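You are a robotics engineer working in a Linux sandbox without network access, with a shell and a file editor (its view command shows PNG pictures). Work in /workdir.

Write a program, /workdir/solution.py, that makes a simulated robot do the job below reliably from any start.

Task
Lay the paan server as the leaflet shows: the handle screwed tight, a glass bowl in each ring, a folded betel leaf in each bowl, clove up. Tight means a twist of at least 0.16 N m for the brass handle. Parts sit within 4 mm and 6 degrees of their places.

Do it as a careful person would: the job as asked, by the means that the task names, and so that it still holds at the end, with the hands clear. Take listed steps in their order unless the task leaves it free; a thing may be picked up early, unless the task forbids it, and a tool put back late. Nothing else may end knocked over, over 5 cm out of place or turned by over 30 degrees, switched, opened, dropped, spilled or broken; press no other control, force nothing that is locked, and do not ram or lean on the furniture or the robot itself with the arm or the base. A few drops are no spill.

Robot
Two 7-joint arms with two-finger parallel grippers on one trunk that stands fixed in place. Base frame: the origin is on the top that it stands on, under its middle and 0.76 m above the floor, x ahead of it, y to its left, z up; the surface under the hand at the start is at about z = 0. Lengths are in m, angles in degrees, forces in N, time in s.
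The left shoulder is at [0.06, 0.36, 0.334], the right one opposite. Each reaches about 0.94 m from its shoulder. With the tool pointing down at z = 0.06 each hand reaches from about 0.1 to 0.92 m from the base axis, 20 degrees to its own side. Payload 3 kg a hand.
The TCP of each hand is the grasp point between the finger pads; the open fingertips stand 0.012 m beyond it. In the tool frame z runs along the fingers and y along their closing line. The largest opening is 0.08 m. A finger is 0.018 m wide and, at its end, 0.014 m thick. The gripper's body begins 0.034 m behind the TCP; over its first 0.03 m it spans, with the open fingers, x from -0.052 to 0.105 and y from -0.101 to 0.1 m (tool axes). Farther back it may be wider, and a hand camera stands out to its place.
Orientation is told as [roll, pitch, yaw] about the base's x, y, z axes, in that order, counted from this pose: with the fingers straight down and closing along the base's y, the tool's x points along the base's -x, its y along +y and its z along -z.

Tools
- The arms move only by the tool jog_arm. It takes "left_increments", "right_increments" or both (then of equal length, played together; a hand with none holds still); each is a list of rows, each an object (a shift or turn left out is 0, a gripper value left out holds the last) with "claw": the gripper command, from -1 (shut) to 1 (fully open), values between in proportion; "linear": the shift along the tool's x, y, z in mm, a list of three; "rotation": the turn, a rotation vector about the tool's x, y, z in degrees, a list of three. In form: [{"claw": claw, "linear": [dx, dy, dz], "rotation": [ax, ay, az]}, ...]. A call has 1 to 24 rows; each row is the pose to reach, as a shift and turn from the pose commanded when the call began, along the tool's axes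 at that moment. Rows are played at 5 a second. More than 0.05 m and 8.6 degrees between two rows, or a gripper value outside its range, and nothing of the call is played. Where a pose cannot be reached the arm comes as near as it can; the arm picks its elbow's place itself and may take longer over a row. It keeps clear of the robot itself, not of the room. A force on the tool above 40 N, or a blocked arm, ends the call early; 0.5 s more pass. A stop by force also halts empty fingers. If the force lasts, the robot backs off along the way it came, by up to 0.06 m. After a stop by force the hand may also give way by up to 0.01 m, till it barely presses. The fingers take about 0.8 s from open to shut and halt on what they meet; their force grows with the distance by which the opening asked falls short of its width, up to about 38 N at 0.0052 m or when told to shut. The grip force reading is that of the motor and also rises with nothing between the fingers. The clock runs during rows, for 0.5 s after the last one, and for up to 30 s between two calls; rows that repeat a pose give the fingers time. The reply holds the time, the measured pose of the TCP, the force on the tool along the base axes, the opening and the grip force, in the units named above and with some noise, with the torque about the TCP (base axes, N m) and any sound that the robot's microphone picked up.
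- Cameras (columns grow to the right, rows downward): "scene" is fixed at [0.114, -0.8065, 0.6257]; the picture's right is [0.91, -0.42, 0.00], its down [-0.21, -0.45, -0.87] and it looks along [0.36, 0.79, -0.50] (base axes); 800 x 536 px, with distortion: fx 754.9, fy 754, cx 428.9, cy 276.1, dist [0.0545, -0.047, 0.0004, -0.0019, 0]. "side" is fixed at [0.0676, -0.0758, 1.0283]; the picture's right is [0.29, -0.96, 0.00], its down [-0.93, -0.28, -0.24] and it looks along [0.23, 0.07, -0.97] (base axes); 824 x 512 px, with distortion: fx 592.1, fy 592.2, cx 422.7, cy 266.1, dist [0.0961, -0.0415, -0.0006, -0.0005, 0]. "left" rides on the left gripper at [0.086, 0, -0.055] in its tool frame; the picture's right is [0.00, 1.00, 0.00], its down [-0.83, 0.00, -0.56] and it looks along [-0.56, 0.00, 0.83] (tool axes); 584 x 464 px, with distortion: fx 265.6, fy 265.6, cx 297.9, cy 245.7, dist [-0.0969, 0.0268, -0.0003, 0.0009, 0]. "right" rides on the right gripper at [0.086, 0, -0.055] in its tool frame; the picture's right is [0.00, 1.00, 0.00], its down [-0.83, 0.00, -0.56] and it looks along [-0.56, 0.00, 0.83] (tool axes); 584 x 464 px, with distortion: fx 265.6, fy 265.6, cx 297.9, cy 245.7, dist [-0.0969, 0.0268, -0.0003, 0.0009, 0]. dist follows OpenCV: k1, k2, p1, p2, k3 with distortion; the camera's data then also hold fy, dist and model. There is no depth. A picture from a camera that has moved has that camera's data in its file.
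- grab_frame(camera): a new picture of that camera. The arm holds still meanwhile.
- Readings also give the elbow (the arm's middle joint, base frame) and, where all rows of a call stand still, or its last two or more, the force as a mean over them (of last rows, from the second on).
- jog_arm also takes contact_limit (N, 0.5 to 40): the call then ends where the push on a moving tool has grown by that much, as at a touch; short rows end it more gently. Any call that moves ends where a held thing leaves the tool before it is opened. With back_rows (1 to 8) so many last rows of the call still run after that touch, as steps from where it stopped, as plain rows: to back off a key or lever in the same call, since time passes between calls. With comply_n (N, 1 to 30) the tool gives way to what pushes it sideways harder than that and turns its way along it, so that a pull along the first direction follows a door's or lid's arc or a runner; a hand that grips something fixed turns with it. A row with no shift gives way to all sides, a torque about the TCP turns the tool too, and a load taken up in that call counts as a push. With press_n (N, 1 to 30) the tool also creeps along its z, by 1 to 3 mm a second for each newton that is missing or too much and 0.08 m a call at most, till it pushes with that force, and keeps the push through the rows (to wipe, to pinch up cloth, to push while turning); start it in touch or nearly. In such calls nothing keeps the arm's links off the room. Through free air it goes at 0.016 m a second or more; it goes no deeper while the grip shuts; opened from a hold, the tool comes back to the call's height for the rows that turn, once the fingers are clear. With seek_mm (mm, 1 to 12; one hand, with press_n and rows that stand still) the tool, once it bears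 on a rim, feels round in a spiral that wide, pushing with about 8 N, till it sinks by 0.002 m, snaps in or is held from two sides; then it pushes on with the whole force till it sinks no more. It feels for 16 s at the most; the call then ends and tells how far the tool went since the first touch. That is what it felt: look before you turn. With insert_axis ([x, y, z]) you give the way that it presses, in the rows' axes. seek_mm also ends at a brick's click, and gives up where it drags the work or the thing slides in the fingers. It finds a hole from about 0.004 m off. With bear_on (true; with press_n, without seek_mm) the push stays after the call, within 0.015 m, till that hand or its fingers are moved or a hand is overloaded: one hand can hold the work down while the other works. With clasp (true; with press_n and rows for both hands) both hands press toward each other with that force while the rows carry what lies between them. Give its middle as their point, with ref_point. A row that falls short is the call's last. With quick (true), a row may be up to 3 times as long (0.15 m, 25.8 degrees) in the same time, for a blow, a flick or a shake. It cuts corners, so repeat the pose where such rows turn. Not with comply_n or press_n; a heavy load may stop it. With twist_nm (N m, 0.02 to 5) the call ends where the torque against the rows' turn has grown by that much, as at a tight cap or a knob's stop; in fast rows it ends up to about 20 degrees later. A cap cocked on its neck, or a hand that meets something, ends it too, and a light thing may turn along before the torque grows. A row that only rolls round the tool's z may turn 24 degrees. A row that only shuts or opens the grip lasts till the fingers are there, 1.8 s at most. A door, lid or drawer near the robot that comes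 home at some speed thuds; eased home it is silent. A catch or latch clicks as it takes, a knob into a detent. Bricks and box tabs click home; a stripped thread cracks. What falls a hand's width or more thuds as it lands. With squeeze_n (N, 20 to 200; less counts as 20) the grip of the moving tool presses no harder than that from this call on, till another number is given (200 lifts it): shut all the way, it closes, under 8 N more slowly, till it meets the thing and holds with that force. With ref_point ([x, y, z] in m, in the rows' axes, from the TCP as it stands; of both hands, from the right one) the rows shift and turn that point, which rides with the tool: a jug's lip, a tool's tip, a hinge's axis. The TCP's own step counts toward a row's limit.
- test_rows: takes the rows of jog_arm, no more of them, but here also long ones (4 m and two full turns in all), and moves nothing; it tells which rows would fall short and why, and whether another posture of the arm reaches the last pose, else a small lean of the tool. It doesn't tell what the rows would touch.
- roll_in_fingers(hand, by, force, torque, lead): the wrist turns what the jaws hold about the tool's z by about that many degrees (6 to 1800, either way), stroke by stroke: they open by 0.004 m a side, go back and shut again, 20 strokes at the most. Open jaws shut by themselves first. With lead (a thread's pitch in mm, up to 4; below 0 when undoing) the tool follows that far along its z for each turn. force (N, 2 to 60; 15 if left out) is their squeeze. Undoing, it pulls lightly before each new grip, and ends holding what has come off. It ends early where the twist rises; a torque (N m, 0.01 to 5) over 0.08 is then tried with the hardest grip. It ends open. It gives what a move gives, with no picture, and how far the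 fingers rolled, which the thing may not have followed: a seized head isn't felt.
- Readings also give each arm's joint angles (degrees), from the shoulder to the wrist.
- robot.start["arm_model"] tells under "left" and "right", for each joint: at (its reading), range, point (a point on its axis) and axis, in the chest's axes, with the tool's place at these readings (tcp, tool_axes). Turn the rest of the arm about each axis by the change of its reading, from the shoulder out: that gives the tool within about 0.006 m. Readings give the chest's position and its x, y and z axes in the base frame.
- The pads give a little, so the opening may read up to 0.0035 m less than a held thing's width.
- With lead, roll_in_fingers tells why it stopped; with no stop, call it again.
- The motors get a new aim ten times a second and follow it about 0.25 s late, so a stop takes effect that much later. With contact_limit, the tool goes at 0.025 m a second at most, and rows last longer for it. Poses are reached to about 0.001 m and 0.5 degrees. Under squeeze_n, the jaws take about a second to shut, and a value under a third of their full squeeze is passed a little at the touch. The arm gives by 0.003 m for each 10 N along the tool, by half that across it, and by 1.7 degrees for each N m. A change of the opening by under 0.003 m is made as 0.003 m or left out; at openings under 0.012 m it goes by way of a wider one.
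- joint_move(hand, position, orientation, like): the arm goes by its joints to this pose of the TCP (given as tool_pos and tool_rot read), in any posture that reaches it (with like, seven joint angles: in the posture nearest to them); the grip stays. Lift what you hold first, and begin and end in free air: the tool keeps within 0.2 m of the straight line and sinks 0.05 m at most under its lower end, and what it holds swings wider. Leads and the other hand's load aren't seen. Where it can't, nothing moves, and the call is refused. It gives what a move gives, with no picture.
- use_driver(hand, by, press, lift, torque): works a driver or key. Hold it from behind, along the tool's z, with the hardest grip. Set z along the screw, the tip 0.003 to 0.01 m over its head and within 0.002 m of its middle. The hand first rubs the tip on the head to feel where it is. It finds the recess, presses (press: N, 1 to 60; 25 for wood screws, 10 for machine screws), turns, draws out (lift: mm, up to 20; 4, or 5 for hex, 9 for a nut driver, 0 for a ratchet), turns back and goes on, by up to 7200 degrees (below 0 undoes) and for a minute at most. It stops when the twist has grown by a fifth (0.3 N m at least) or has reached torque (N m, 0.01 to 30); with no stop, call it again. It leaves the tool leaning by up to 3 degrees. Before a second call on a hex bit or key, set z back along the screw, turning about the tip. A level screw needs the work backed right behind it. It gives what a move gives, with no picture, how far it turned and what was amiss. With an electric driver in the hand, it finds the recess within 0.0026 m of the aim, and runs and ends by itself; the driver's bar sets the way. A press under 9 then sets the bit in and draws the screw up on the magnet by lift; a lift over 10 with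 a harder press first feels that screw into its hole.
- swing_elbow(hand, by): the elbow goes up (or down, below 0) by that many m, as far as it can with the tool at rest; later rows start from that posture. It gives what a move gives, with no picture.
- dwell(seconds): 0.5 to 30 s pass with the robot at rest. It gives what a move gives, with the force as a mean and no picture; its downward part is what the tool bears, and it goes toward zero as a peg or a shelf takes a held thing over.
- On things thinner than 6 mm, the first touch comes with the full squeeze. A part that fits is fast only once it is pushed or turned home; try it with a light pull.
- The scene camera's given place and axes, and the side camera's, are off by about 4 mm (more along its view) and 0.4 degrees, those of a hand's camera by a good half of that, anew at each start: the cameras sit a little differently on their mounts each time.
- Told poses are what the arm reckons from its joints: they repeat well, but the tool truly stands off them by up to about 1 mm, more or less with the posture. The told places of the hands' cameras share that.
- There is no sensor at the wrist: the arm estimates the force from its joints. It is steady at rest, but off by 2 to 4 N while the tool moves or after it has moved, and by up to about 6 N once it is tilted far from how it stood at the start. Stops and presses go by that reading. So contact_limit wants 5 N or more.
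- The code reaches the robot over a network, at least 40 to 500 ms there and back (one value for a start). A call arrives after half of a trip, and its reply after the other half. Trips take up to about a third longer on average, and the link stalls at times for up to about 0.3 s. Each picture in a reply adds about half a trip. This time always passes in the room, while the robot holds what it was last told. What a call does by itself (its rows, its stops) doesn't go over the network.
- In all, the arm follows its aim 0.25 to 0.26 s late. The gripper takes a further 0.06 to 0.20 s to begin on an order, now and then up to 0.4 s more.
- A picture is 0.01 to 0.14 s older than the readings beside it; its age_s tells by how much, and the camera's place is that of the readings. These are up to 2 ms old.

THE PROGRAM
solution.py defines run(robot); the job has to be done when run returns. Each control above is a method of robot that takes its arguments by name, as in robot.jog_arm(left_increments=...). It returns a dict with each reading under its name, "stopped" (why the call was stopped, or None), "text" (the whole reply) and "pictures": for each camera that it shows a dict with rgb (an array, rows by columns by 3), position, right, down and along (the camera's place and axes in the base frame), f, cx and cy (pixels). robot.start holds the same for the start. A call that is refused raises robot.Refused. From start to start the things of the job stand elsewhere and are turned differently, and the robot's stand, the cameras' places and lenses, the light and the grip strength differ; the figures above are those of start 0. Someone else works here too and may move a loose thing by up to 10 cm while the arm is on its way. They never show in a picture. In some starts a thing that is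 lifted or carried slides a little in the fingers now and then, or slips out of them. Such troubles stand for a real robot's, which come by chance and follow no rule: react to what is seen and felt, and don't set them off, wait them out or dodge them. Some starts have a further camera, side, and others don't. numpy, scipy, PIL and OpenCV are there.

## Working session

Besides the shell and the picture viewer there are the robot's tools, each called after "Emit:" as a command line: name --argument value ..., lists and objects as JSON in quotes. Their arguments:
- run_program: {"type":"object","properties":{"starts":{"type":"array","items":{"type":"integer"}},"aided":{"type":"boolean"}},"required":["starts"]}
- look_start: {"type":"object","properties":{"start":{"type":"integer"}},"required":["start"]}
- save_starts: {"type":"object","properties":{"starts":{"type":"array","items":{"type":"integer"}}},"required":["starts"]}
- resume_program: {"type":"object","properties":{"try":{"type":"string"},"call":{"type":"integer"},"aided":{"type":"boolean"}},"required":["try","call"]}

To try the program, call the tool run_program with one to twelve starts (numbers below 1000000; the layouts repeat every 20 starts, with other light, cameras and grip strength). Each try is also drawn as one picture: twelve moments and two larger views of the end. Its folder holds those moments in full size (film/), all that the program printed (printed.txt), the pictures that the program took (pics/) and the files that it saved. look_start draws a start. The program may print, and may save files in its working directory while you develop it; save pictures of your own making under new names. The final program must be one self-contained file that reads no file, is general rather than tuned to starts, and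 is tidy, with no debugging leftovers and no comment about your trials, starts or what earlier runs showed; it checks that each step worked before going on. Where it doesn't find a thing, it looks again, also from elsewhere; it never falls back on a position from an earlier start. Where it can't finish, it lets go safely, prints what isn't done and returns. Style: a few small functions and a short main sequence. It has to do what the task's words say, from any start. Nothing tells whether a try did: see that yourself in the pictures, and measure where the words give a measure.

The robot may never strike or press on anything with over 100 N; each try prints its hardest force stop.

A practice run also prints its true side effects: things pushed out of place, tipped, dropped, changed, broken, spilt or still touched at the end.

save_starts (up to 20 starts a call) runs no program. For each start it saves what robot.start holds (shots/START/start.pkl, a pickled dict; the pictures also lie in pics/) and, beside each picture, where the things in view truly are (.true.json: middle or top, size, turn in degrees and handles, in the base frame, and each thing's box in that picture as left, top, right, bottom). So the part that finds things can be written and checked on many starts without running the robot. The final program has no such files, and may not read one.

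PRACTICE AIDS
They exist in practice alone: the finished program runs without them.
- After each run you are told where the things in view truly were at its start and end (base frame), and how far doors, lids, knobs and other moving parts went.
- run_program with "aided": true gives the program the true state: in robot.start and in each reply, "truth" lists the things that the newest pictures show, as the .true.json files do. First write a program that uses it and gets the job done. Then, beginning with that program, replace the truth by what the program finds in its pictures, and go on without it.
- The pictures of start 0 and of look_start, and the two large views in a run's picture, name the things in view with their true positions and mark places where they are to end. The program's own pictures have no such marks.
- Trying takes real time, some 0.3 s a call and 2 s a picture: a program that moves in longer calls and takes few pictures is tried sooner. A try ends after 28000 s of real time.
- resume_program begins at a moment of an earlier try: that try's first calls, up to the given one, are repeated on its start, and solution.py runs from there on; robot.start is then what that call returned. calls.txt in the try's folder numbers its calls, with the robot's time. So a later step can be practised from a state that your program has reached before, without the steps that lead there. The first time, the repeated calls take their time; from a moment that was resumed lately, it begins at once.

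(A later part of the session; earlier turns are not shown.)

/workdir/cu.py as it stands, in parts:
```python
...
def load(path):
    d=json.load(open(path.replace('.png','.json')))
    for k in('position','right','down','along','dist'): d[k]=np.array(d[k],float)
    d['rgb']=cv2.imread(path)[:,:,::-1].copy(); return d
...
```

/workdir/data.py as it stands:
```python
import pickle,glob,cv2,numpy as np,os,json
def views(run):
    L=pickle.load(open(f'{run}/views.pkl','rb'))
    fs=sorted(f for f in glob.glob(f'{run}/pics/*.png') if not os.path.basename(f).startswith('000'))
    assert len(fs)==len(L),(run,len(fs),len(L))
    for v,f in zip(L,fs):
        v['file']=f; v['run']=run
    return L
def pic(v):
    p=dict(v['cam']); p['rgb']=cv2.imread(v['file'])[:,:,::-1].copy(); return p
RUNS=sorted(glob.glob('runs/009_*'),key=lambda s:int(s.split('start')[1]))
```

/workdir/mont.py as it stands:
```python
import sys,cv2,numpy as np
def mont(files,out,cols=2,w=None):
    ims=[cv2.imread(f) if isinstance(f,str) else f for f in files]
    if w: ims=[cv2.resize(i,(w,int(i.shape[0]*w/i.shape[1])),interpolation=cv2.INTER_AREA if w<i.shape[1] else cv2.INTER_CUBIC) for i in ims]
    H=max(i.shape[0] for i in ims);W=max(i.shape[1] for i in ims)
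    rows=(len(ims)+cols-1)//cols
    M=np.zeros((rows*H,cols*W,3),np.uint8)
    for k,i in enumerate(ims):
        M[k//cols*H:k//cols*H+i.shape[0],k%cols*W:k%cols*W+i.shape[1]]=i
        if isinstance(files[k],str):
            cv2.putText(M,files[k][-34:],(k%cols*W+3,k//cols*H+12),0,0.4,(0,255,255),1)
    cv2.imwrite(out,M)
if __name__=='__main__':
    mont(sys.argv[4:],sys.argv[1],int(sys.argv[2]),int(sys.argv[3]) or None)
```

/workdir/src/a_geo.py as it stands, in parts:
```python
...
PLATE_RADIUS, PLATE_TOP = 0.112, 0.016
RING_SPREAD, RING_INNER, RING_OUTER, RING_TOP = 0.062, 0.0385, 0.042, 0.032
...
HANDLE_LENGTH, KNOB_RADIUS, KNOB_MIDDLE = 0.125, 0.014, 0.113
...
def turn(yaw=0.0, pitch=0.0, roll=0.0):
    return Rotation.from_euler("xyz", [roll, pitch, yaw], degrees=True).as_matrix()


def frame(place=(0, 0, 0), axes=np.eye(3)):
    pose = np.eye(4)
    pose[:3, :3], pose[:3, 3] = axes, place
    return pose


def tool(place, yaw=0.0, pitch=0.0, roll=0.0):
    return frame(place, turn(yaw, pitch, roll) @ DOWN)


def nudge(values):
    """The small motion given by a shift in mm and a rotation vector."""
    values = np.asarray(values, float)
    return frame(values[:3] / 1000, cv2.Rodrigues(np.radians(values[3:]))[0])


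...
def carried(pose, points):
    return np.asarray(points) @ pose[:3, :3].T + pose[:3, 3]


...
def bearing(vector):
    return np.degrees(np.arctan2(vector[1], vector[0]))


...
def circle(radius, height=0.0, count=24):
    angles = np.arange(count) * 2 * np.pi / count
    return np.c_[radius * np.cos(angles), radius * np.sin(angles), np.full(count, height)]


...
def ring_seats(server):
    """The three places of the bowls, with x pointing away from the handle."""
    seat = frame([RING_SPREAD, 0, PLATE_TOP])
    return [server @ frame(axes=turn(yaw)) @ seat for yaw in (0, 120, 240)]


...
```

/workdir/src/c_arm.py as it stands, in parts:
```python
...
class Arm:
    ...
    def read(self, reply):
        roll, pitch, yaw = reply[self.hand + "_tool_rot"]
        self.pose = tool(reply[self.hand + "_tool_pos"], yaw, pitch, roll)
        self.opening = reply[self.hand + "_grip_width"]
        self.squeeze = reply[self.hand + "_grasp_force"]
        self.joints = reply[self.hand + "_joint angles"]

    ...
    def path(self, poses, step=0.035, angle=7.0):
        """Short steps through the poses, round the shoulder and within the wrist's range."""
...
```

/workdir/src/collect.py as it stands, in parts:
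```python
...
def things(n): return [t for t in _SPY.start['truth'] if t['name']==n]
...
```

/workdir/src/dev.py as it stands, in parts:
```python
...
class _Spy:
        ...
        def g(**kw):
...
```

View /workdir/v/a.png

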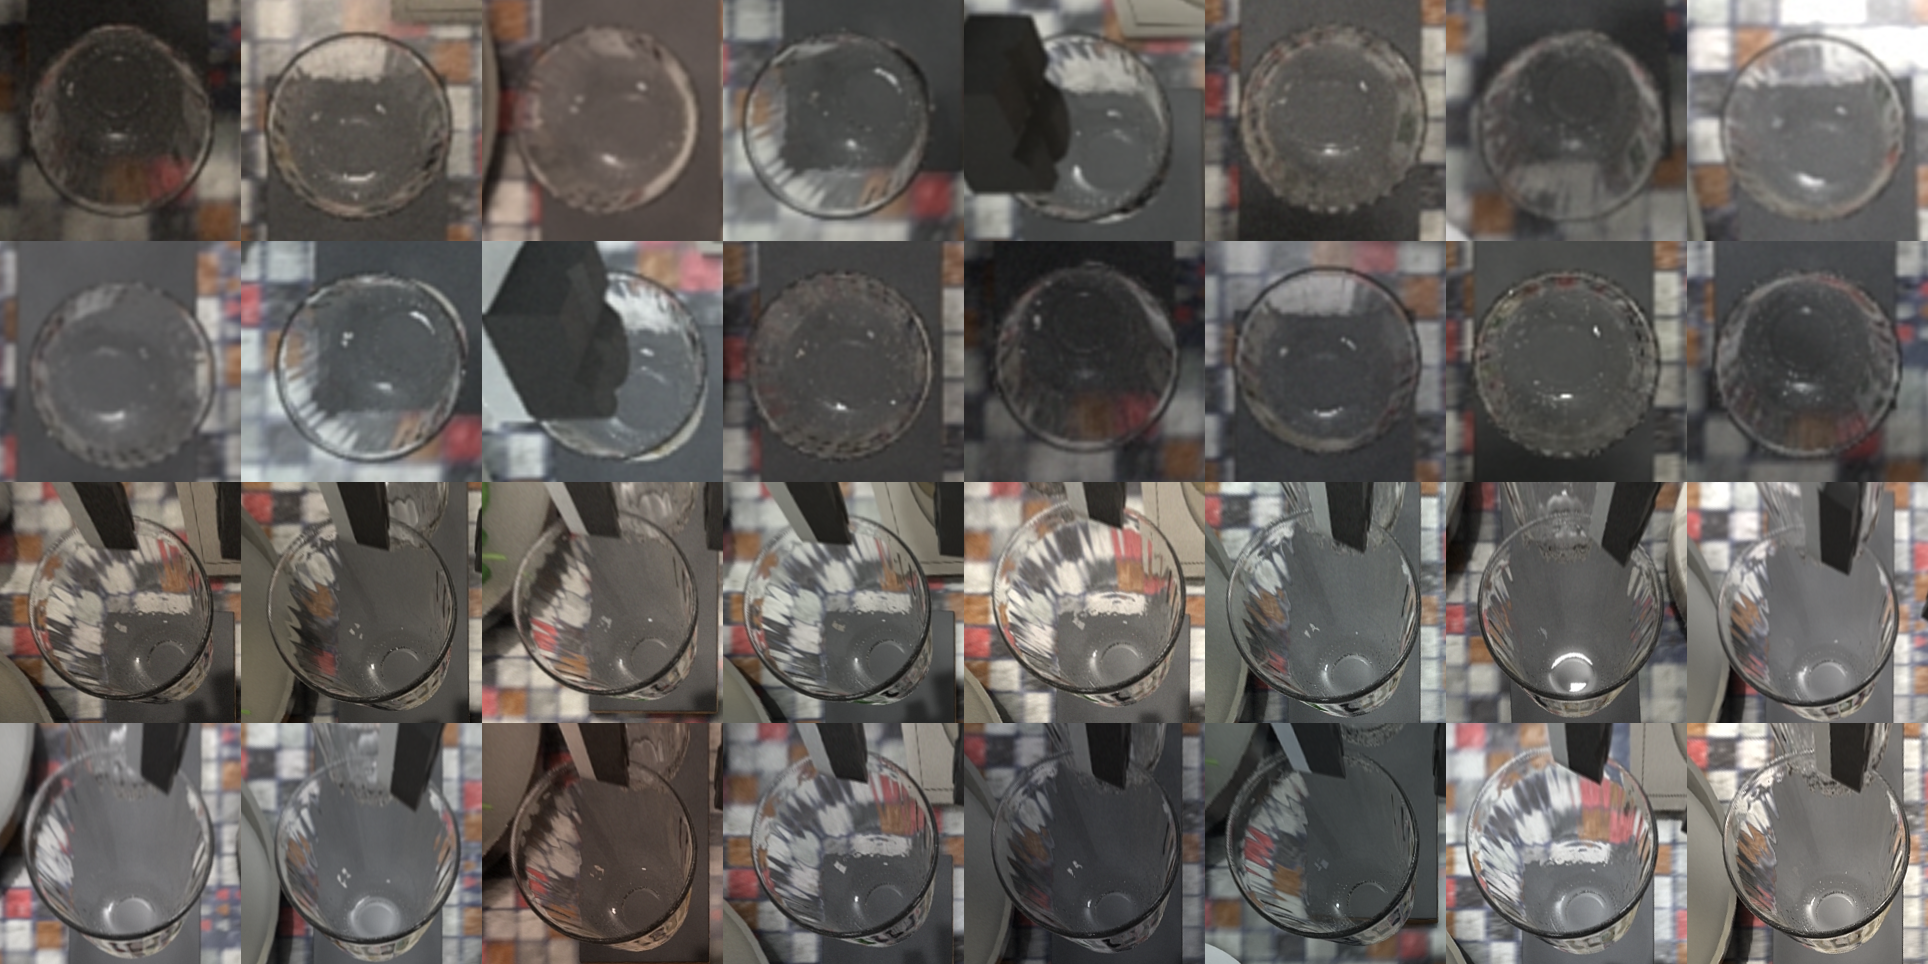

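```bash
cd /workdir; cat > src/b_view.py <<'E'


# ---------------------------------------------------------------- pictures

class View:
    """A picture from a hand's camera, with maps of its brass, its green and what the hand hides."""

    def __init__(self, picture, arm):
        self.arm, self.tool = arm, arm.pose
        axes = Rotation.from_matrix(np.c_[picture["right"], picture["down"], picture["along"]])
        self.told = frame(picture["position"], axes.as_matrix())
        self.focal = np.array([picture["f"], picture.get("fy", picture["f"])])
        self.middle = np.array([picture["cx"], picture["cy"]])
        self.distortion = np.array(picture.get("dist", np.zeros(5)), float)
        rgb = cv2.GaussianBlur(picture["rgb"].astype(np.float32), (0, 0), 0.6)
        red, green, blue = cv2.split(rgb / self.cast(rgb))
        self.shade = np.log(green + 20)
        self.green = (green - np.maximum(red + 0.25 * np.maximum(green - blue, 0), blue)) / (green + 12)
        self.brass = np.minimum(2 * (green - blue) - 1.6 * np.maximum(red - green, 0) - 0.2 * red,
                                np.minimum(red - blue, 5 * (red - green))) / (red + 15)
        self.free = np.ones(rgb.shape[:2], np.float32)
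        for side in (-1, 1):
            for piece in finger(arm.opening):
                self.paint(self.free, carried(self.tool, piece * [1, side, 1]), 0)
        self.free[int(self.project(carried(self.tool, [0.02, 0, -0.034]))[1]):] = 0
        self.free = cv2.erode(self.free, np.ones((11, 11)), borderValue=0)

    @staticmethod
    def cast(rgb):
        """The tint that the picture gives to grey things."""
        colours = rgb[::4, ::4].reshape(-1, 3) + 1
        colours = colours / colours.mean(1, keepdims=True)
        tint = np.median(rgb[-12:].reshape(-1, 3) + 1, 0)
        tint /= tint.mean()
        for _ in range(4):
            weights = np.exp(-((colours - tint) ** 2).sum(1) / 0.005) + 1e-9
            tint = np.average(colours, 0, weights)
        return tint.astype(np.float32)

    @property
    def pose(self):
        return self.told @ self.arm.mount

    def project(self, points):
        pose = self.pose
        local = (np.asarray(points) - pose[:3, 3]) @ pose[:3, :3]
        x, y = np.moveaxis(np.clip(local[..., :2] / np.maximum(local[..., 2:], 1e-3), -3, 3), -1, 0)
        k1, k2, p1, p2, k3 = self.distortion
        r = x * x + y * y
        gain = 1 + r * (k1 + r * (k2 + r * k3)) + 2 * (p1 * y + p2 * x)
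        gain = np.where(r < 2.5, gain, 1)
        return np.stack([x * gain + p2 * r, y * gain + p1 * r], -1) * self.focal + self.middle

    def on_level(self, pixels, height):
        """Where the rays through these pixels meet a level."""
        plain = (np.reshape(pixels, (-1, 1, 2)) - self.middle) / self.focal
        plain = cv2.undistortPoints(plain, np.eye(3), self.distortion)[:, 0]
        pose = self.pose
        rays = np.c_[plain, np.ones(len(plain))] @ pose[:3, :3].T
        return pose[:3, 3] + rays * (height - pose[2, 3]) / np.minimum(rays[:, 2:], -1e-3)

    def sample(self, image, pixels):
        pixels = np.asarray(pixels, np.float32)
        rows = pixels.reshape(-1, pixels.shape[-2], 2)
        return cv2.remap(image, rows, None, cv2.INTER_LINEAR).reshape(pixels.shape[:-1])

    def shows(self, points):
        return self.sample(self.free, self.project(points)) > 0.99

    def scale(self, point):
        """Pixels for each metre at that place."""
        return self.focal[0] / max((point - self.pose[:3, 3]) @ self.pose[:3, 2], 0.02)

    def paint(self, image, points, value):
        cv2.fillConvexPoly(image, cv2.convexHull(np.rint(self.project(points)).astype(np.int32)), value)
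E
cat > src/a_shape.py <<'E'


# ---------------------------------------------------------------- shapes

def finger(opening):
    """The corners of a finger's convex pieces, in the tool frame."""
    sections = [(0.012, 0.009, 0, 0.014), (-0.009, 0.010, 0, 0.017), (-0.034, 0.012, 0.002, 0.031)]
    corners = [[(x, opening / 2 + y, z) for x in (-half, half) for y in (inner, outer)]
               for z, half, inner, outer in sections]
    return [np.array(a + b) for a, b in zip(corners, corners[1:])]
E
cat > off.py <<'E'
# offline harness
import sys,types,os
from data import *
from mont import mont
for _f in ('a_geo','a_shape','b_view','b_see'):
    if os.path.exists(f'src/{_f}.py'): exec(compile(open(f'src/{_f}.py').read(),f'src/{_f}.py','exec'),globals())
_arms={}
class FakeArm:
    def __init__(s,hand): s.mount=np.eye(4); s.hand=hand
def mk(v):
    a=_arms.setdefault((v['run'],v['hand']),FakeArm(v['hand']))
    r,p,y=v['rot']; a.pose=tool(v['pos'],y,p,r); a.opening=v['opening']
    P=pic(v); w=View(P,a); w.v=v; w.bgr=P['rgb'][:,:,::-1].copy(); return w
def tr(v,name): return [t for t in v['truth'] if t['name']==name]
SERV,BOWL,LEAFN,HAND='paan server','glass serving bowl','folded betel leaf','brass handle'
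E
cat > t2.py <<'E'
from off import *
import time
A=[v for r in RUNS for v in views(r)]
rs=np.random.RandomState(int(sys.argv[1]))
ims=[]
for i in rs.choice(len(A),12,replace=False):
    t=time.time();w=mk(A[i]);dt=time.time()-t
    o=w.bgr.copy()//2+20
    o[w.green>0.08]=(0,255,0); o[w.brass>0.33]=(0,200,255); o[w.free<0.5,2]=160
    cv2.putText(o,A[i]['file'][5:],(3,14),0,0.5,(255,255,255))
    ims.append(o); print(np.round(View.cast(pic(A[i])['rgb'].astype(np.float32)),2),round(dt,3),end=' ')
mont(ims,'v/a.png',4,480)
E
python3 t2.py 0
```

```text
[1.04 1.01 0.95] 0.037 [1.07 1.   0.93] 0.033 [1.   1.   1.01] 0.022 [0.97 1.02 1.  ] 0.023 [1.03 1.01 0.96] 0.023 [1.02 1.01 0.97] 0.022 [1.   1.   0.99] 0.021 [1.02 1.   0.98] 0.023 [1.03 1.01 0.96] 0.021 [1.01 1.   0.99] 0.025 [1.05 1.   0.95] 0.022 [1.01 1.03 0.96] 0.024 
```

View /workdir/v/a.png

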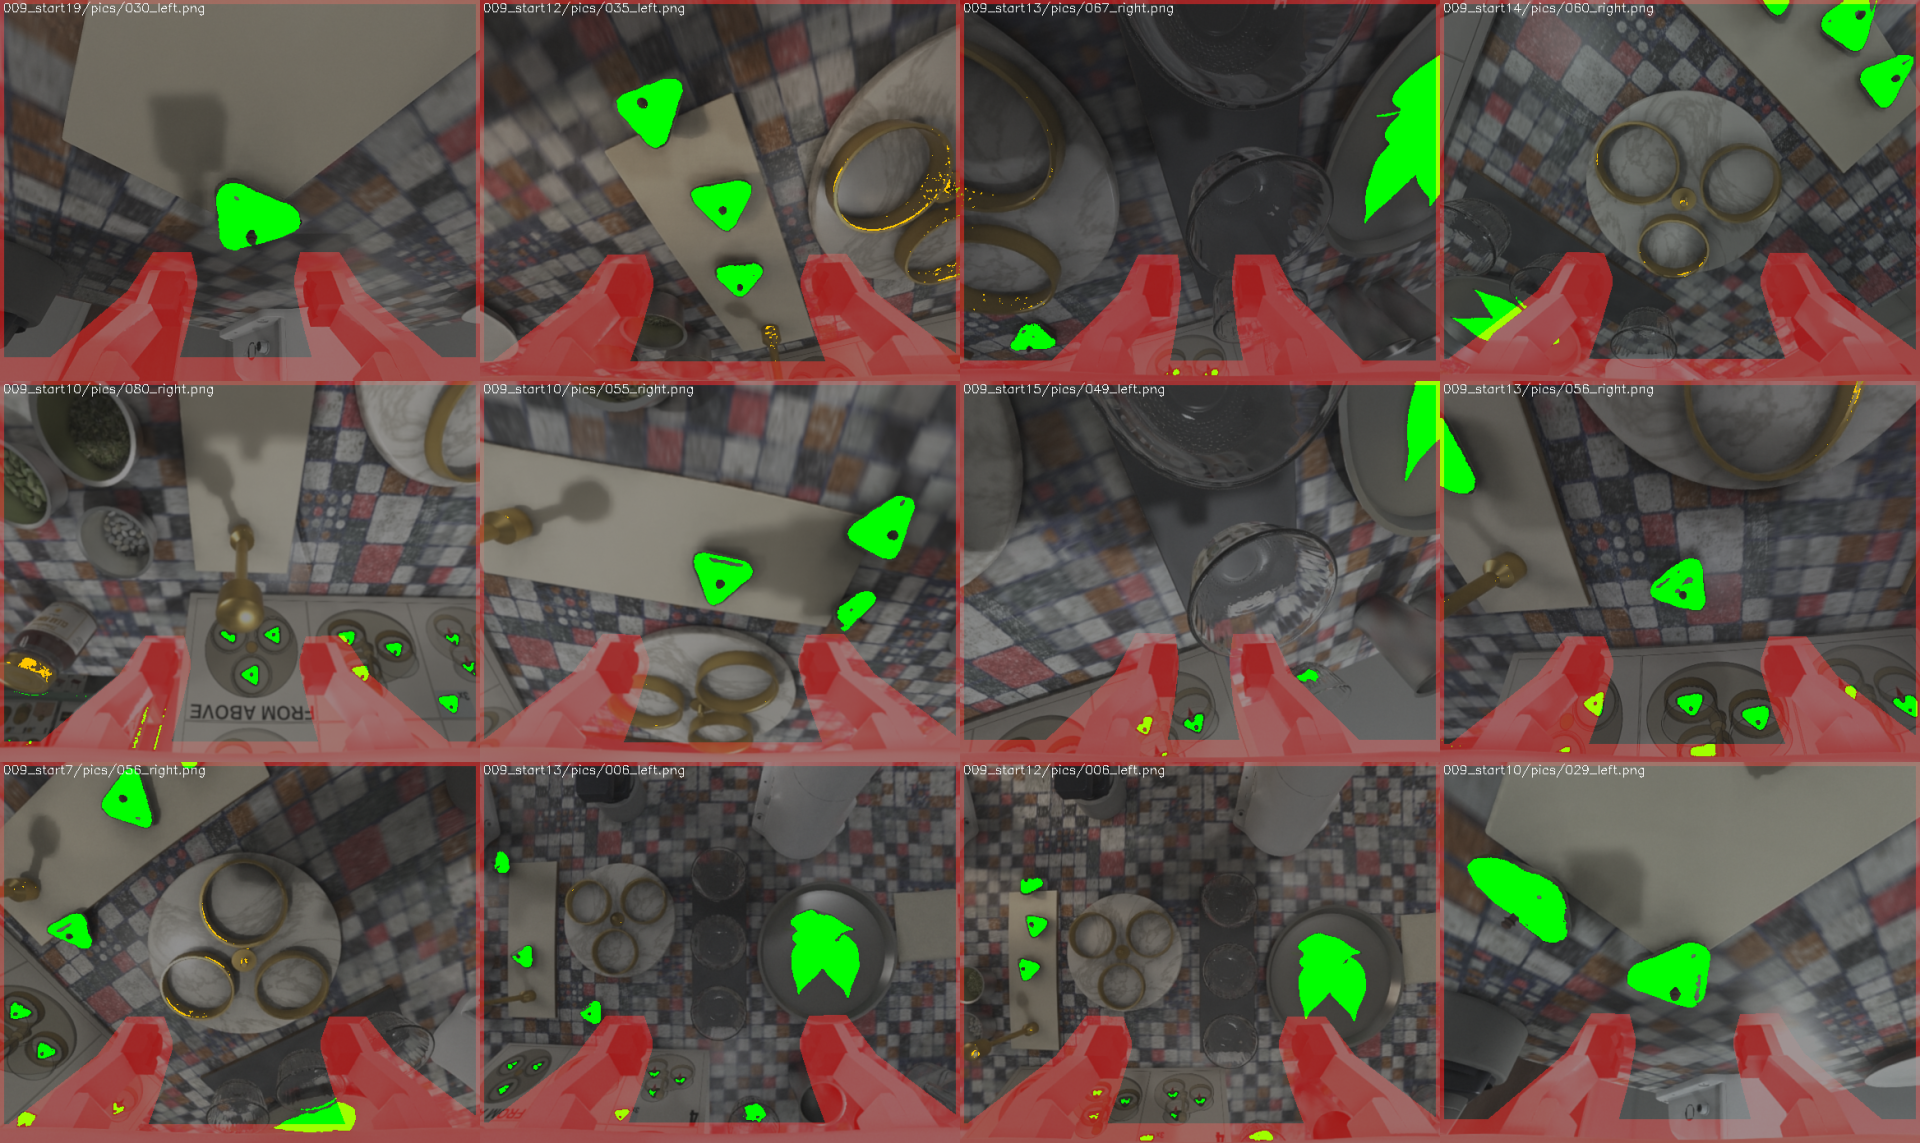

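```bash
cd /workdir; cat > t3.py <<'E'
from off import *
A=[v for r in RUNS for v in views(r)]
H=np.zeros((3,300,300))
def add(k,c):
    a=(c[:,0]-c[:,1])/(c.max(1)+12);b=(c[:,1]-c[:,2])/(c.max(1)+12)
    H[k]+=np.histogram2d(b,a,300,[[-0.3,0.7],[-0.5,0.5]])[0]
for v in A:
    w=mk(v); rgb=cv2.GaussianBlur(pic(v)['rgb'].astype(np.float32),(0,0),0.6); rgb/=View.cast(rgb)
    ex=np.ones(rgb.shape[:2],np.float32)
    for t in tr(v,SERV):
        S=frame(np.array(t['centre'])*[1,1,0])
        w.paint(ex,carried(S,np.r_[circle(.115,.035),circle(.115,0.01)]),0)
        if v['tag']=='cal':
          for s in ring_seats(S):
            P=carried(s,circle(0.040,0.010,100)); p=w.project(P)[w.shows(P)].round().astype(int); add(0,rgb[p[:,1],p[:,0]])
    for t in tr(v,HAND):
        S=frame(np.array(t['centre'])*[1,1,0])
        w.paint(ex,carried(S,np.r_[circle(.022,.14),circle(.022,0.0)]),0)
        P=carried(S,np.r_[circle(.004,.115),circle(.004,.122),circle(.003,0.018)]); p=w.project(P)[w.shows(P)].round().astype(int); add(1,rgb[p[:,1],p[:,0]])
    add(2,rgb[(ex>0)&(w.free>0)])
L=np.log1p(H);L=L/L.max((1,2),keepdims=True)*255
ims=[]
for im in (np.dstack([L[2],L[2],L[2]]),np.dstack([L[2],L[1],L[0]])):
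    im=cv2.resize(im.astype(np.uint8),None,fx=3,fy=3,interpolation=0)
    for k in range(11):
        cv2.line(im,(k*90,0),(k*90,900),(70,70,70));cv2.line(im,(0,k*90),(900,k*90),(70,70,70))
        cv2.putText(im,'%.1f'%(k/10-.5),(k*90,12),0,0.4,(0,255,255));cv2.putText(im,'%.1f'%(k/10-.3),(0,k*90),0,0.4,(0,255,255))
    ims.append(im)
mont(ims,'v/a.png',2)
E
python3 t3.py 0
```

```text
(no output)
```

View /workdir/v/a.png

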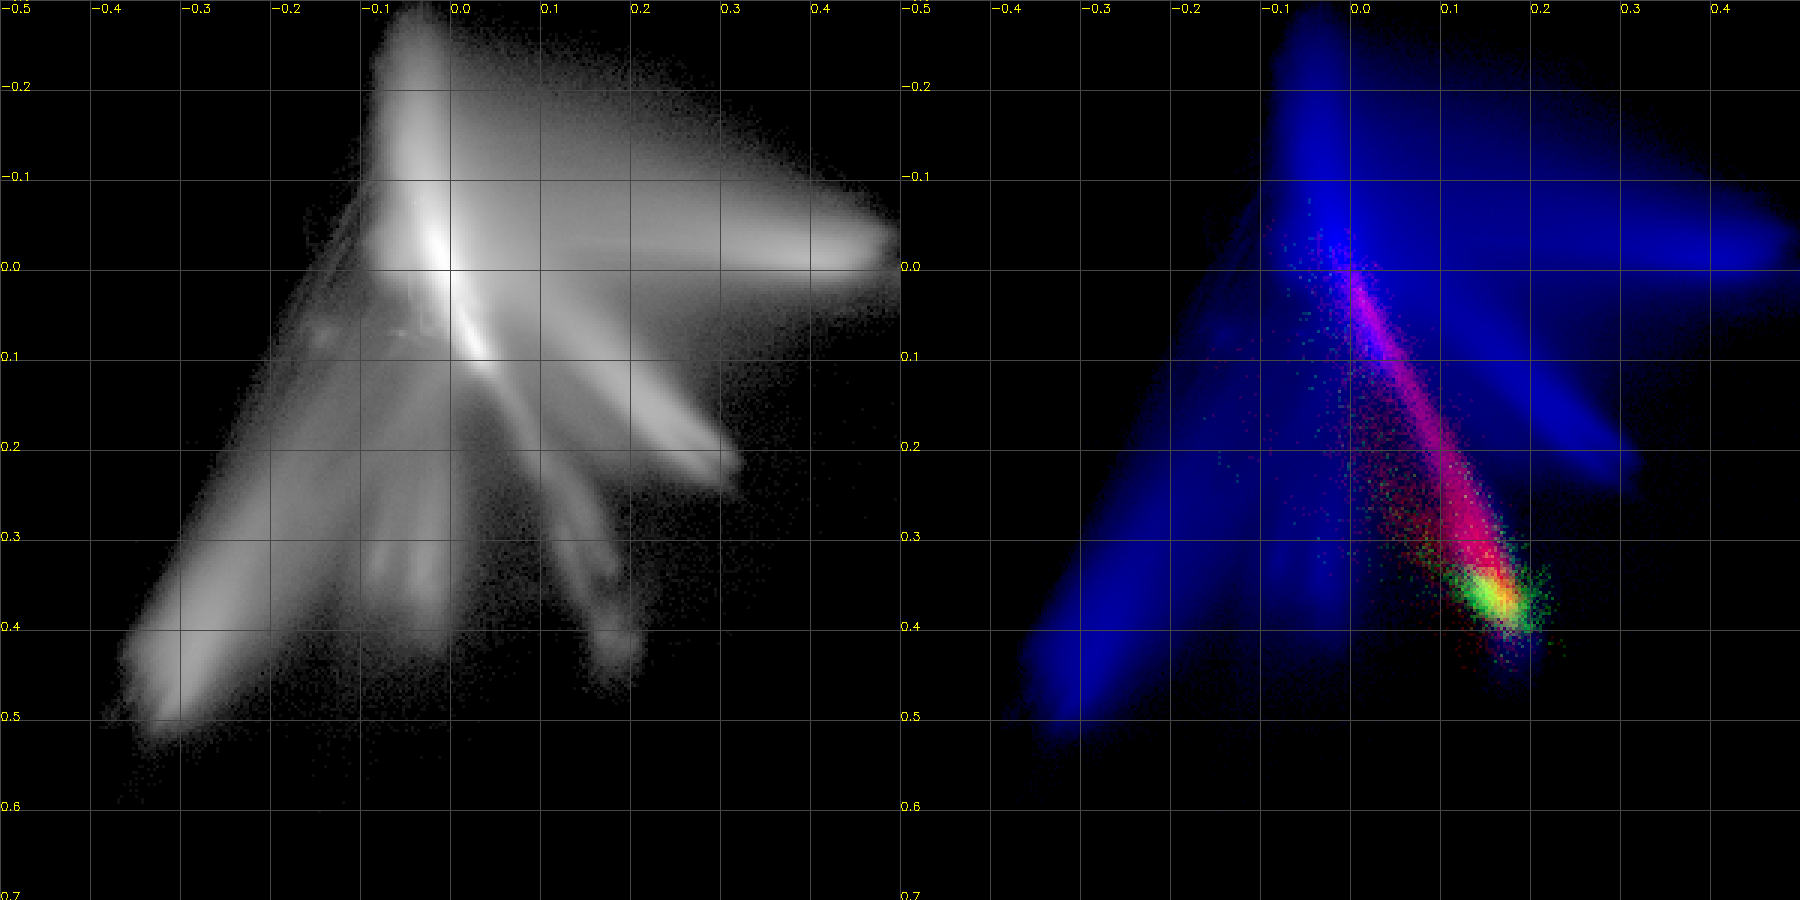

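```bash
cd /workdir; python3 - <<'E'
s=open('src/b_view.py').read()
a=s.index("        self.shade = np.log");b=s.index("        self.free = np.ones")
s=s[:a]+'''        bright = np.maximum(red, green) + 12
        warm, yellow = (red - green) / bright, (green - blue) / bright
        hue, strength = np.degrees(np.arctan2(warm, yellow)), np.hypot(warm, yellow)
        self.shade = np.log(green + 20)
        self.green = np.clip((-warm - 0.25 * np.abs(yellow)) / 0.17, 0, 1)
        self.brass = np.clip((strength - 0.08) / 0.26, 0, 1) * np.exp(-((hue - 23) / 17) ** 4)
'''+s[b:]
open('src/b_view.py','w').write(s)
E
cat > src/a_shape.py <<'E'


# ---------------------------------------------------------------- shapes

Shape = namedtuple("Shape", "colour pieces")  # convex pieces, each given by points on it


def lathe(*profile, count=32):
    return np.vstack([circle(radius, height, count) for radius, height in profile])


def pillow(*levels):
    """A stack of rounded triangles, each by its height, its corners' reach and their rounding."""
    ways = circle(1, 0, 36) @ turn(5)
    corners = circle(1, 0, 3)[np.argmax(ways @ circle(1, 0, 3).T, 1)]
    return np.vstack([corners * (reach - rounding) + ways * rounding + [0, 0, height]
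                      for height, reach, rounding in levels])


def finger(opening):
    """The corners of a finger's convex pieces, in the tool frame."""
    sections = [(0.012, 0.009, 0, 0.014), (-0.009, 0.010, 0, 0.017), (-0.034, 0.012, 0.002, 0.031)]
    corners = [[(x, opening / 2 + y, z) for x in (-half, half) for y in (inner, outer)]
               for z, half, inner, outer in sections]
    return [np.array(a + b) for a, b in zip(corners, corners[1:])]


RING = lathe((RING_OUTER, 0), (RING_OUTER, RING_TOP - PLATE_TOP), count=48)
SERVER = Shape("brass", [carried(seat, RING) for seat in ring_seats(np.eye(4))])
HANDLE = Shape("brass", [
    lathe((0.012, 0), (0.012, 0.016), (0.005, 0.022)),
    lathe((0.005, 0.022), (0.005, 0.1)),
    lathe((0.005, 0.1), (0.014, 0.105), (0.014, 0.121), (0.009, HANDLE_LENGTH))])
LEAF = Shape("green", [pillow((0, 0.018, 0.005), (0.004, 0.024, 0.007), (0.008, 0.025, 0.008),
                              (0.013, 0.022, 0.007), (0.018, 0.012, 0.005))])
E
cat > src/b_see.py <<'E'


# ---------------------------------------------------------------- fitting shapes to pictures

UPRIGHT = (30, 30, 0, 0, 0, 30)  # how far a pose may be off: in mm along, in degrees about x, y, z
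Fit = namedtuple("Fit", "pose match")


def outline(view, shape, pose, count=60):
    """The shape's points on its visible silhouette, their pixels and the ways out from there."""
    covered, parts = np.zeros_like(view.free), []
    for piece in shape.pieces:
        pixels = view.project(carried(pose, piece))
        order = cv2.convexHull(pixels.astype(np.float32), returnPoints=False)[:, 0]
        loop = np.c_[piece, pixels][np.r_[order, order[0]]]
        walked = np.r_[0, np.cumsum(np.linalg.norm(np.diff(loop[:, 3:], axis=0), axis=1))]
        stops = np.linspace(0, walked[-1], count, endpoint=False)
        even = np.array([np.interp(stops, walked, column) for column in loop.T]).T
        out = (np.roll(even[:, 3:], -1, 0) - np.roll(even[:, 3:], 1, 0))[:, ::-1] * [1, -1]
        parts.append(np.c_[even, out / (np.linalg.norm(out, axis=1, keepdims=True) + 1e-9)])
        view.paint(covered, carried(pose, piece), 1)
    points, pixels, out = np.split(np.vstack(parts), [3, 5], 1)
    keep = (view.sample(covered, pixels + 2.5 * out) < 0.5) & (view.sample(view.free, pixels) > 0.99)
    return points[keep], pixels[keep], out[keep]


def edges(view, shape, pose, reach):
    """Pair the silhouette with the places near it where the shape's colour ends."""
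    points, pixels, out = outline(view, shape, pose)
    if not len(points):
        return points, pixels, out, np.zeros(0, bool)
    span = 3 + reach * view.scale(carried(pose, points.mean(0)))
    steps = np.arange(-span - 2, span + 2, 0.5)
    lines = pixels[:, None] + steps[:, None] * out[:, None]
    colour, shade = view.sample(getattr(view, shape.colour), lines), view.sample(view.shade, lines)
    fall = np.maximum(colour[:, :-8] - colour[:, 8:], 0)
    sharp = np.abs(shade[:, 3:-5] - shade[:, 5:-3]) + np.maximum(colour[:, 3:-5] - colour[:, 5:-3], 0)
    steps = steps[4:-4]
    weights = (fall * sharp * np.exp(-0.5 * (steps / span) ** 2)) ** 2 + 1e-12
    weights *= np.abs(steps - steps[weights.argmax(1), None]) <= 1.5
    shift = weights @ steps / weights.sum(1)
    return points, pixels + shift[:, None] * out, out, (weights * fall).sum(1) > 0.25 * weights.sum(1)


def fit(views, shape, guess, slack, reach=0.006, calibrate=False):
    """Move a shape till its silhouette suits the pictures; on request, also the camera's mount."""
    arm = views[0].arm
    slack = np.r_[slack, 0.5, np.array([2.5, 2.5, 3.5, 0.3, 0.3, 0.3]) * calibrate]
    values, loose = np.zeros(13), slack > 0

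    def misses(unknown):
        values[loose] = unknown
        if calibrate:
            arm.mount = nudge(values[7:])
        pose = guess @ nudge(values[:6])
        return np.concatenate([np.where(found, ((view.project(carried(pose, points)) - pixels) * out)
                                        .sum(1) - values[6], 9)
                               for view, (points, pixels, out, found) in zip(views, pairs)])

    def cost(unknown):
        miss = misses(unknown)
        return np.r_[miss / (1 + (miss / softness) ** 2) ** 0.35, 2 * unknown / slack[loose]]

    for part, softness in ((1, 6), (0.7, 3), (0.4, 1.5), (0.15, 1), (0.05, 0.7)):
        pairs = [edges(view, shape, guess @ nudge(values[:6]), reach * part) for view in views]
        left = misses(least_squares(cost, values[loose], diff_step=None, max_nfev=8).x)
    return Fit(guess @ nudge(values[:6]), (np.abs(left) < 1.5).sum() / max(len(left), 20))


# ---------------------------------------------------------------- finding things

class Chart:
    """A level square of the table, onto which pictures are laid."""

    def __init__(self, middle, half, cell):
        steps = np.arange(-int(half / cell), int(half / cell) + 1) * cell
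        self.cell = cell
        self.places = np.dstack(np.meshgrid(steps, steps, indexing="ij")) + np.asarray(middle)[:2]

    def of(self, view, image, height):
        points = np.dstack([self.places, np.full(self.places.shape[:2], height)])
        return view.sample(image, view.project(points))

    def peaks(self, score, floor, spacing, most):
        """The best places and their scores, each well away from the others."""
        score, found = score.copy(), []
        while len(found) < most and score.max() > floor:
            place = self.places[np.unravel_index(score.argmax(), score.shape)]
            found.append((place, score.max()))
            score[np.linalg.norm(self.places - place, axis=2) < spacing] = floor
        return found


def find_server(views, near, within):
    """The server by its three brass rings, or None."""
    chart, stencil = Chart(near, within + PLATE_RADIUS, 0.003), Chart((0, 0), PLATE_RADIUS, 0.003)
    height = (PLATE_TOP + RING_TOP) / 2
    brass = np.max([chart.of(view, view.brass * view.free, height) for view in views], 0)
    options = []
    for yaw in range(-60, 60, 5):
        off = np.min([np.abs(np.linalg.norm(stencil.places - seat[:2, 3], axis=2) - 0.04)
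                      for seat in ring_seats(frame(axes=turn(yaw)))], 0)
        on, beside = off < 0.003, (off > 0.01) & (off < 0.02)
        score = cv2.filter2D(brass, -1, on / on.sum() - beside / beside.sum(), borderType=0)
        options += [(value, yaw, *place) for place, value in chart.peaks(score, 0.15, 1, 1)]
    if not options:
        return None
    _, yaw, x, y = max(options)
    found = fit(views, SERVER, frame([x, y, 0], turn(yaw)), UPRIGHT, 0.005)
    return found.pose if found.match > 0.25 else None
E
cat >> off.py <<'E'
def draw(w,shape,pose,im=None,col=(255,0,255),z=1):
    im=cv2.resize(w.bgr,None,fx=z,fy=z,interpolation=cv2.INTER_CUBIC) if im is None else im
    for p in outline(w,shape,pose)[1]: cv2.circle(im,tuple(np.rint((p+.5)*z-.5).astype(int)),1 if z>2 else 0,col,-1)
    return im
def crop(w,im,P,half,z=1,size=320):
    c=(w.project(P)+.5)*z-.5;h=half*w.scale(np.asarray(P))*z
    M=np.array([[2*h/size,0,c[0]-h],[0,2*h/size,c[1]-h]])
    return cv2.warpAffine(im,M,(size,size),flags=cv2.INTER_LINEAR|cv2.WARP_INVERSE_MAP)
def loadcal():
    if os.path.exists('cal.pkl'):
        for k,m in pickle.load(open('cal.pkl','rb')).items(): _arms.setdefault(k,FakeArm(k[1])).mount=m
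np.set_printoptions(precision=2,suppress=True,linewidth=200)
E
cat > t4.py <<'E'
from off import *
import off,time
ims=[]
for r in RUNS:
    V=views(r)
    ov=[mk(v) for v in V if v['tag']=='over']
    t=time.time();S=find_server(ov,(0.33,0.03),0.3);dt=time.time()-t
    T=np.array(tr(V[0],SERV)[0]['centre'])
    print(r[9:],'over',(S[:2,3]-T[:2])*1000,round(bearing(S[:,0]),1),round(dt,2))
    for h in('left','right'):
        W=[mk(v) for v in V if v['tag']=='cal' and v['hand']==h]
        W+=[w for w in ov if w.arm.hand==h][:int(sys.argv[1])]
        t=time.time();f=fit(W,SERVER,S,(30,30,1,0.2,0.2,30),0.006,True);dt=time.time()-t
        m=W[0].arm.mount
        print('    ',h,(f.pose[:3,3]-T*[1,1,0])*1000,round(bearing(f.pose[:,0]),2),'m',round(f.match,2),m[:3,3]*1000,Rotation.from_matrix(m[:3,:3]).as_rotvec(degrees=True),round(dt,2))
        ims.append(crop(W[0],draw(W[0],SERVER,f.pose,z=3),T,0.13,3,640))
pickle.dump({k:a.mount for k,a in off._arms.items()},open('cal.pkl','wb'))
mont(ims[:3],'v/a.png',3)
E
python3 t4.py 1
```

```text
start1 over [-2.34  1.13] 0.3 0.18
     left [-0.64 -0.56 -0.39] 0.12 m 0.89 [-0.56  1.46  1.67] [ 0.01 -0.26  0.19] 0.17
     right [-1.12  0.54  0.11] 0.27 m 0.91 [-0.39  0.79  4.2 ] [-0.17  0.16  0.05] 0.17
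start3 over [-0.34 -2.41] -0.4 0.18
     left [-1.29  0.35  0.34] -0.22 m 0.84 [ 1.1  -1.2   2.84] [-0.03  0.09 -0.05] 0.18
     right [-0.89 -0.63 -0.23] -0.23 m 0.85 [-0.49  0.12  1.47] [-0.    0.34 -0.23] 0.18
start5 over [-2.84  3.97] 0.3 0.18
     left [-0.34 -0.14 -0.03] 0.07 m 0.89 [-3.17  1.79  2.05] [-0.11 -0.21  0.01] 0.17
     right [-0.35 -0.29  0.29] 0.19 m 0.92 [ 0.13 -1.27  2.13] [-0.2   0.29  0.12] 0.17
start6 over [-1.65 -2.81] 0.7 0.18
     left [-1.21 -1.24  0.48] 0.62 m 0.88 [ 2.11 -1.85  4.39] [-0.04 -0.05 -0.1 ] 0.17
     right [-1.64 -0.83  0.1 ] 1.0 m 0.91 [-0.28  0.87  6.04] [-0.05  0.14 -0.13] 0.17
start7 over [-3.64 -2.17] 0.1 0.17
     left [-0.18  0.02 -0.14] 0.01 m 0.9 [3.89 2.65 1.45] [-0.23 -0.29 -0.09] 0.17
     right [-0.51 -0.42  0.09] 0.07 m 0.91 [0.95 0.13 2.3 ] [-0.17  0.31 -0.01] 0.17
start8 over [-6.51 -0.41] 0.1 0.17
     left [-1.62 -0.3  -0.04] -0.03 m 0.88 [0.96 3.06 1.71] [-0.32 -0.14 -0.08] 0.17
     right [-1.94  0.45  0.19] 0.11 m 0.88 [-0.65 -0.48  3.48] [-0.07  0.22  0.01] 0.17
start10 over [-1.96 -4.41] -0.1 0.17
     left [-0.93 -1.06  0.64] 0.1 m 0.89 [2.44 0.22 5.07] [-0.18  0.19 -0.04] 0.18
     right [-0.81 -0.12  0.15] -0.06 m 0.92 [2.14 0.06 3.59] [-0.08  0.33 -0.07] 0.17
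start12 over [-1.67 -1.77] 0.7 0.18
     left [-0.1   0.21  0.23] 0.66 m 0.93 [-1.2   0.7   6.42] [-0.12 -0.1   0.12] 0.17
     right [-0.6   0.79 -0.1 ] 0.86 m 0.92 [-0.8   0.79  2.27] [-0.11  0.5  -0.12] 0.17
start13 over [ 0.13 -0.22] 0.0 0.18
     left [-0.49 -0.51 -0.03] -0.06 m 0.97 [ 0.85 -0.62  2.66] [ 0.1  -0.2   0.06] 0.16
     right [-0.93 -0.44  0.06] -0.07 m 0.94 [-0.04 -0.98  3.17] [-0.09  0.07 -0.04] 0.16
start14 over [-0.95  0.85] 0.1 0.17
     left [-0.9   1.21 -0.04] -0.08 m 0.93 [ 0.46 -0.03  3.45] [ 0.03 -0.13  0.11] 0.18
     right [-0.04  0.78  0.27] 0.01 m 0.93 [-0.68 -0.71  4.73] [-0.11  0.18  0.08] 0.17
start15 over [-0.78 -5.49] -0.2 0.18
     left [-0.1  -0.88  0.13] -0.05 m 0.87 [-1.54  1.33  5.48] [ 0.01 -0.1   0.14] 0.18
     right [-0.55 -1.6  -0.11] -0.14 m 0.88 [ 2.   -0.03  1.18] [-0.02  0.35 -0.07] 0.18
start19 over [-0.31 -0.14] -0.2 0.18
     left [-0.83 -0.05  0.65] 0.02 m 0.89 [ 0.45 -1.54  9.26] [ 0.11 -0.29  0.02] 0.18
     right [-0.64  0.43 -0.02] 0.05 m 0.9 [-1.67  0.45  3.86] [-0.04  0.41 -0.15] 0.18
```

View /workdir/v/a.png

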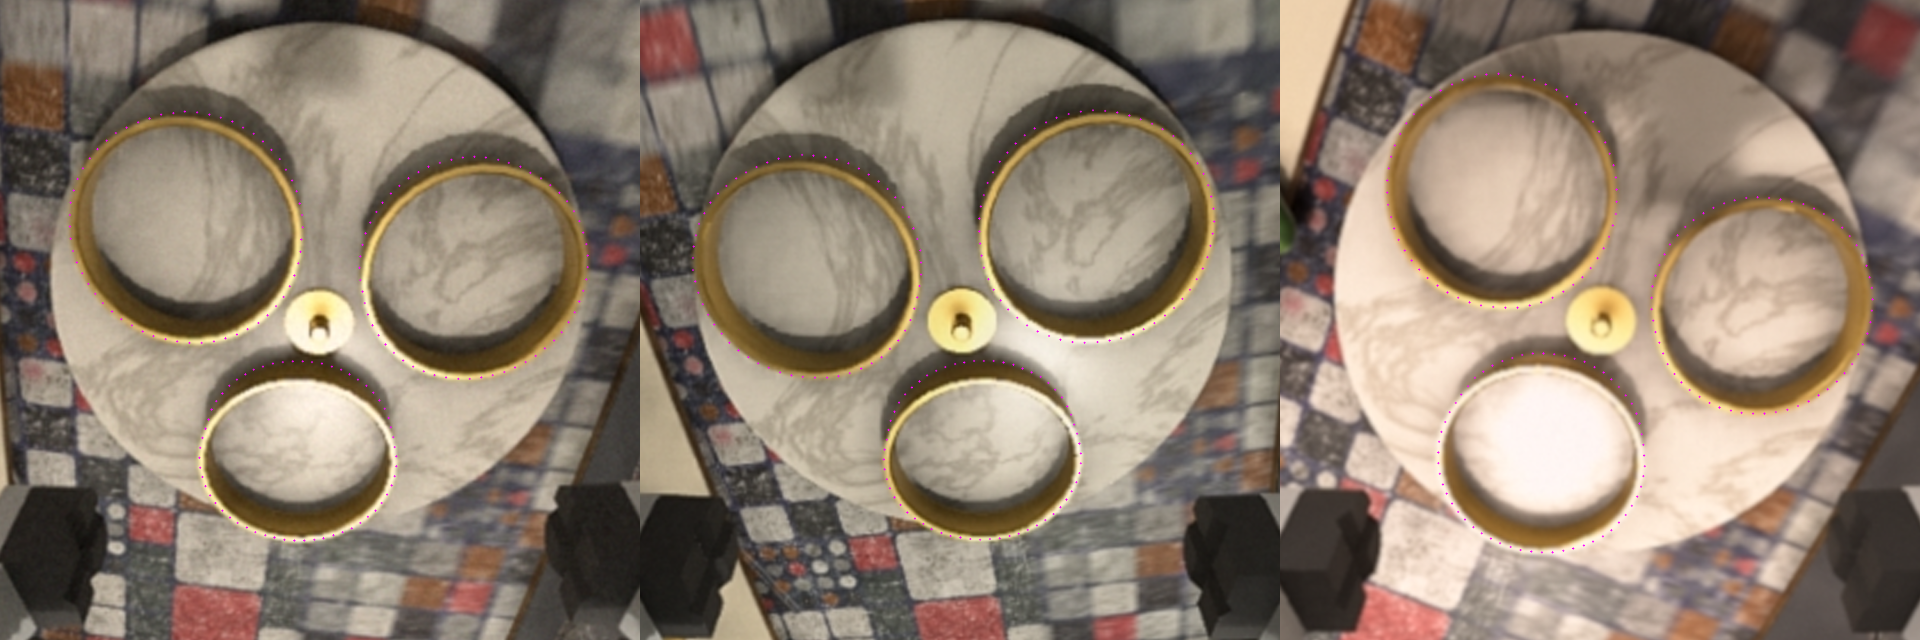

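```bash
cd /workdir; cat > shp.py <<'E'
from off import *
from scipy.sparse import lil_matrix
def bundle(groups,make,p0,psig,slack,mount=False,its=2,reach=0.002,bias=0.5):
    """groups: list of [views,pose]; returns shape params"""
    p=np.array(p0,float);n=len(p);G=len(groups);X=np.zeros((G,13))
    sl=np.r_[slack,bias,np.array([2.5,2.5,3.5,.3,.3,.3])*(1 if mount else 1e-3)]+1e-4
    base=[g[0][0].arm.mount.copy() for g in groups]
    if mount:
        for k,b in enumerate(base): X[k,7:]=np.r_[b[:3,3]*1000,Rotation.from_matrix(b[:3,:3]).as_rotvec(degrees=True)]
    for it in range(its):
        sh=make(p);obs=[]
        for k,(W,P) in enumerate(groups):
            o=[]
            if mount: W[0].arm.mount=nudge(X[k,7:])
            for w in W:
                Q=P@nudge(X[k,:6]);pts,px,out,ok=edges(w,sh,Q,reach/(it+1))
                pts,px,out=pts[ok],px[ok],out[ok]
                if not len(pts): continue
                own=(w.project(carried(Q,pts))*out).sum(1)
                idx=np.argmin([np.abs((out@w.project(carried(Q,pc)).T).max(1)-own)+1e3*np.maximum(0,np.maximum(pc.min(0)-pts,pts-pc.max(0))).sum(1) for pc in sh.pieces],0)
                o.append((w,px,out,idx))
            obs.append(o)
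        def gres(k,sh,x):
            W,P=groups[k]
            if mount: W[0].arm.mount=nudge(x[7:])
            Q=P@nudge(x[:6]);R=[]
            for w,px,out,idx in obs[k]:
                s=np.array([(out@w.project(carried(Q,pc)).T).max(1) for pc in sh.pieces])[idx,np.arange(len(idx))]
                R.append(s-(px*out).sum(1)-x[6])
            r=np.concatenate(R);return np.r_[r/(1+(r/0.8)**2)**0.35,2*x/sl]
        for gn in range(5):
            N=n+13*G;Hs=np.zeros((N,N));g=np.zeros(N);tot=[]
            sh=make(p);shs=[make(p+0.02*e) for e in np.eye(n)]
            for k in range(G):
                r=gres(k,sh,X[k]);tot.append(r[:-13])
                J=np.array([(gres(k,s,X[k])-r)/0.02 for s in shs]+[(gres(k,sh,X[k]+0.01*e)-r)/0.01 if sl[i]>0.01 else np.r_[np.zeros(len(r)-13),2*e/sl] for i,e in enumerate(np.eye(13))]).T
                ix=np.r_[np.arange(n),n+13*k+np.arange(13)];Hs[np.ix_(ix,ix)]+=J.T@J;g[ix]+=J.T@r
            Hs[:n,:n]+=np.diag(4/np.array(psig,float)**2*np.ones(n));g[:n]+=4*(p-p0)/np.array(psig,float)**2
            d=-np.linalg.solve(Hs,g);p+=d[:n];X+=d[n:].reshape(G,13)
        print('rms',np.concatenate(tot).std().round(3),'p',p);print(' mean',X.mean(0));print(' std ',X.std(0))
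    return p,X
E
cat > t5.py <<'E'
from shp import *
loadcal()
G=[]
for r in RUNS:
    V=views(r);T=np.array(tr(V[0],SERV)[0]['centre'])*[1,1,0]
    for h in('left','right'): G.append([[mk(v) for v in V if v['tag'] in('cal','over') and v['hand']==h],frame(T)])
def make(p):
    s,r,a,b=p/1000
    return Shape('brass',[lathe((r,a),(r,b),count=48)+turn(y)@[s,0,0] for y in(0,120,240)])
bundle(G,make,[62,42,19,32],5,(5,5,1,.2,.2,3),True,3)
E
python3 t5.py
```

```text
rms 0.453 p [63.   42.62 17.99 32.34]
 mean [-0.74 -0.13 -0.02 -0.03  0.08  0.16  0.09  0.15  0.69 -0.4  -0.04  0.1  -0.03]
 std  [0.47 0.67 0.25 0.03 0.03 0.31 0.07 1.68 1.27 1.87 0.1  0.12 0.1 ]
rms 0.444 p [63.03 42.64 17.9  32.31]
 mean [-0.77 -0.14 -0.02 -0.03  0.08  0.16  0.08  0.15  0.67 -0.49 -0.05  0.1  -0.03]
 std  [0.49 0.68 0.25 0.03 0.03 0.32 0.07 1.69 1.27 1.88 0.1  0.13 0.1 ]
rms 0.44 p [63.03 42.63 17.88 32.31]
 mean [-0.77 -0.14 -0.02 -0.03  0.08  0.17  0.08  0.15  0.67 -0.48 -0.05  0.1  -0.03]
 std  [0.49 0.69 0.25 0.03 0.03 0.32 0.07 1.69 1.27 1.88 0.1  0.13 0.1 ]
```

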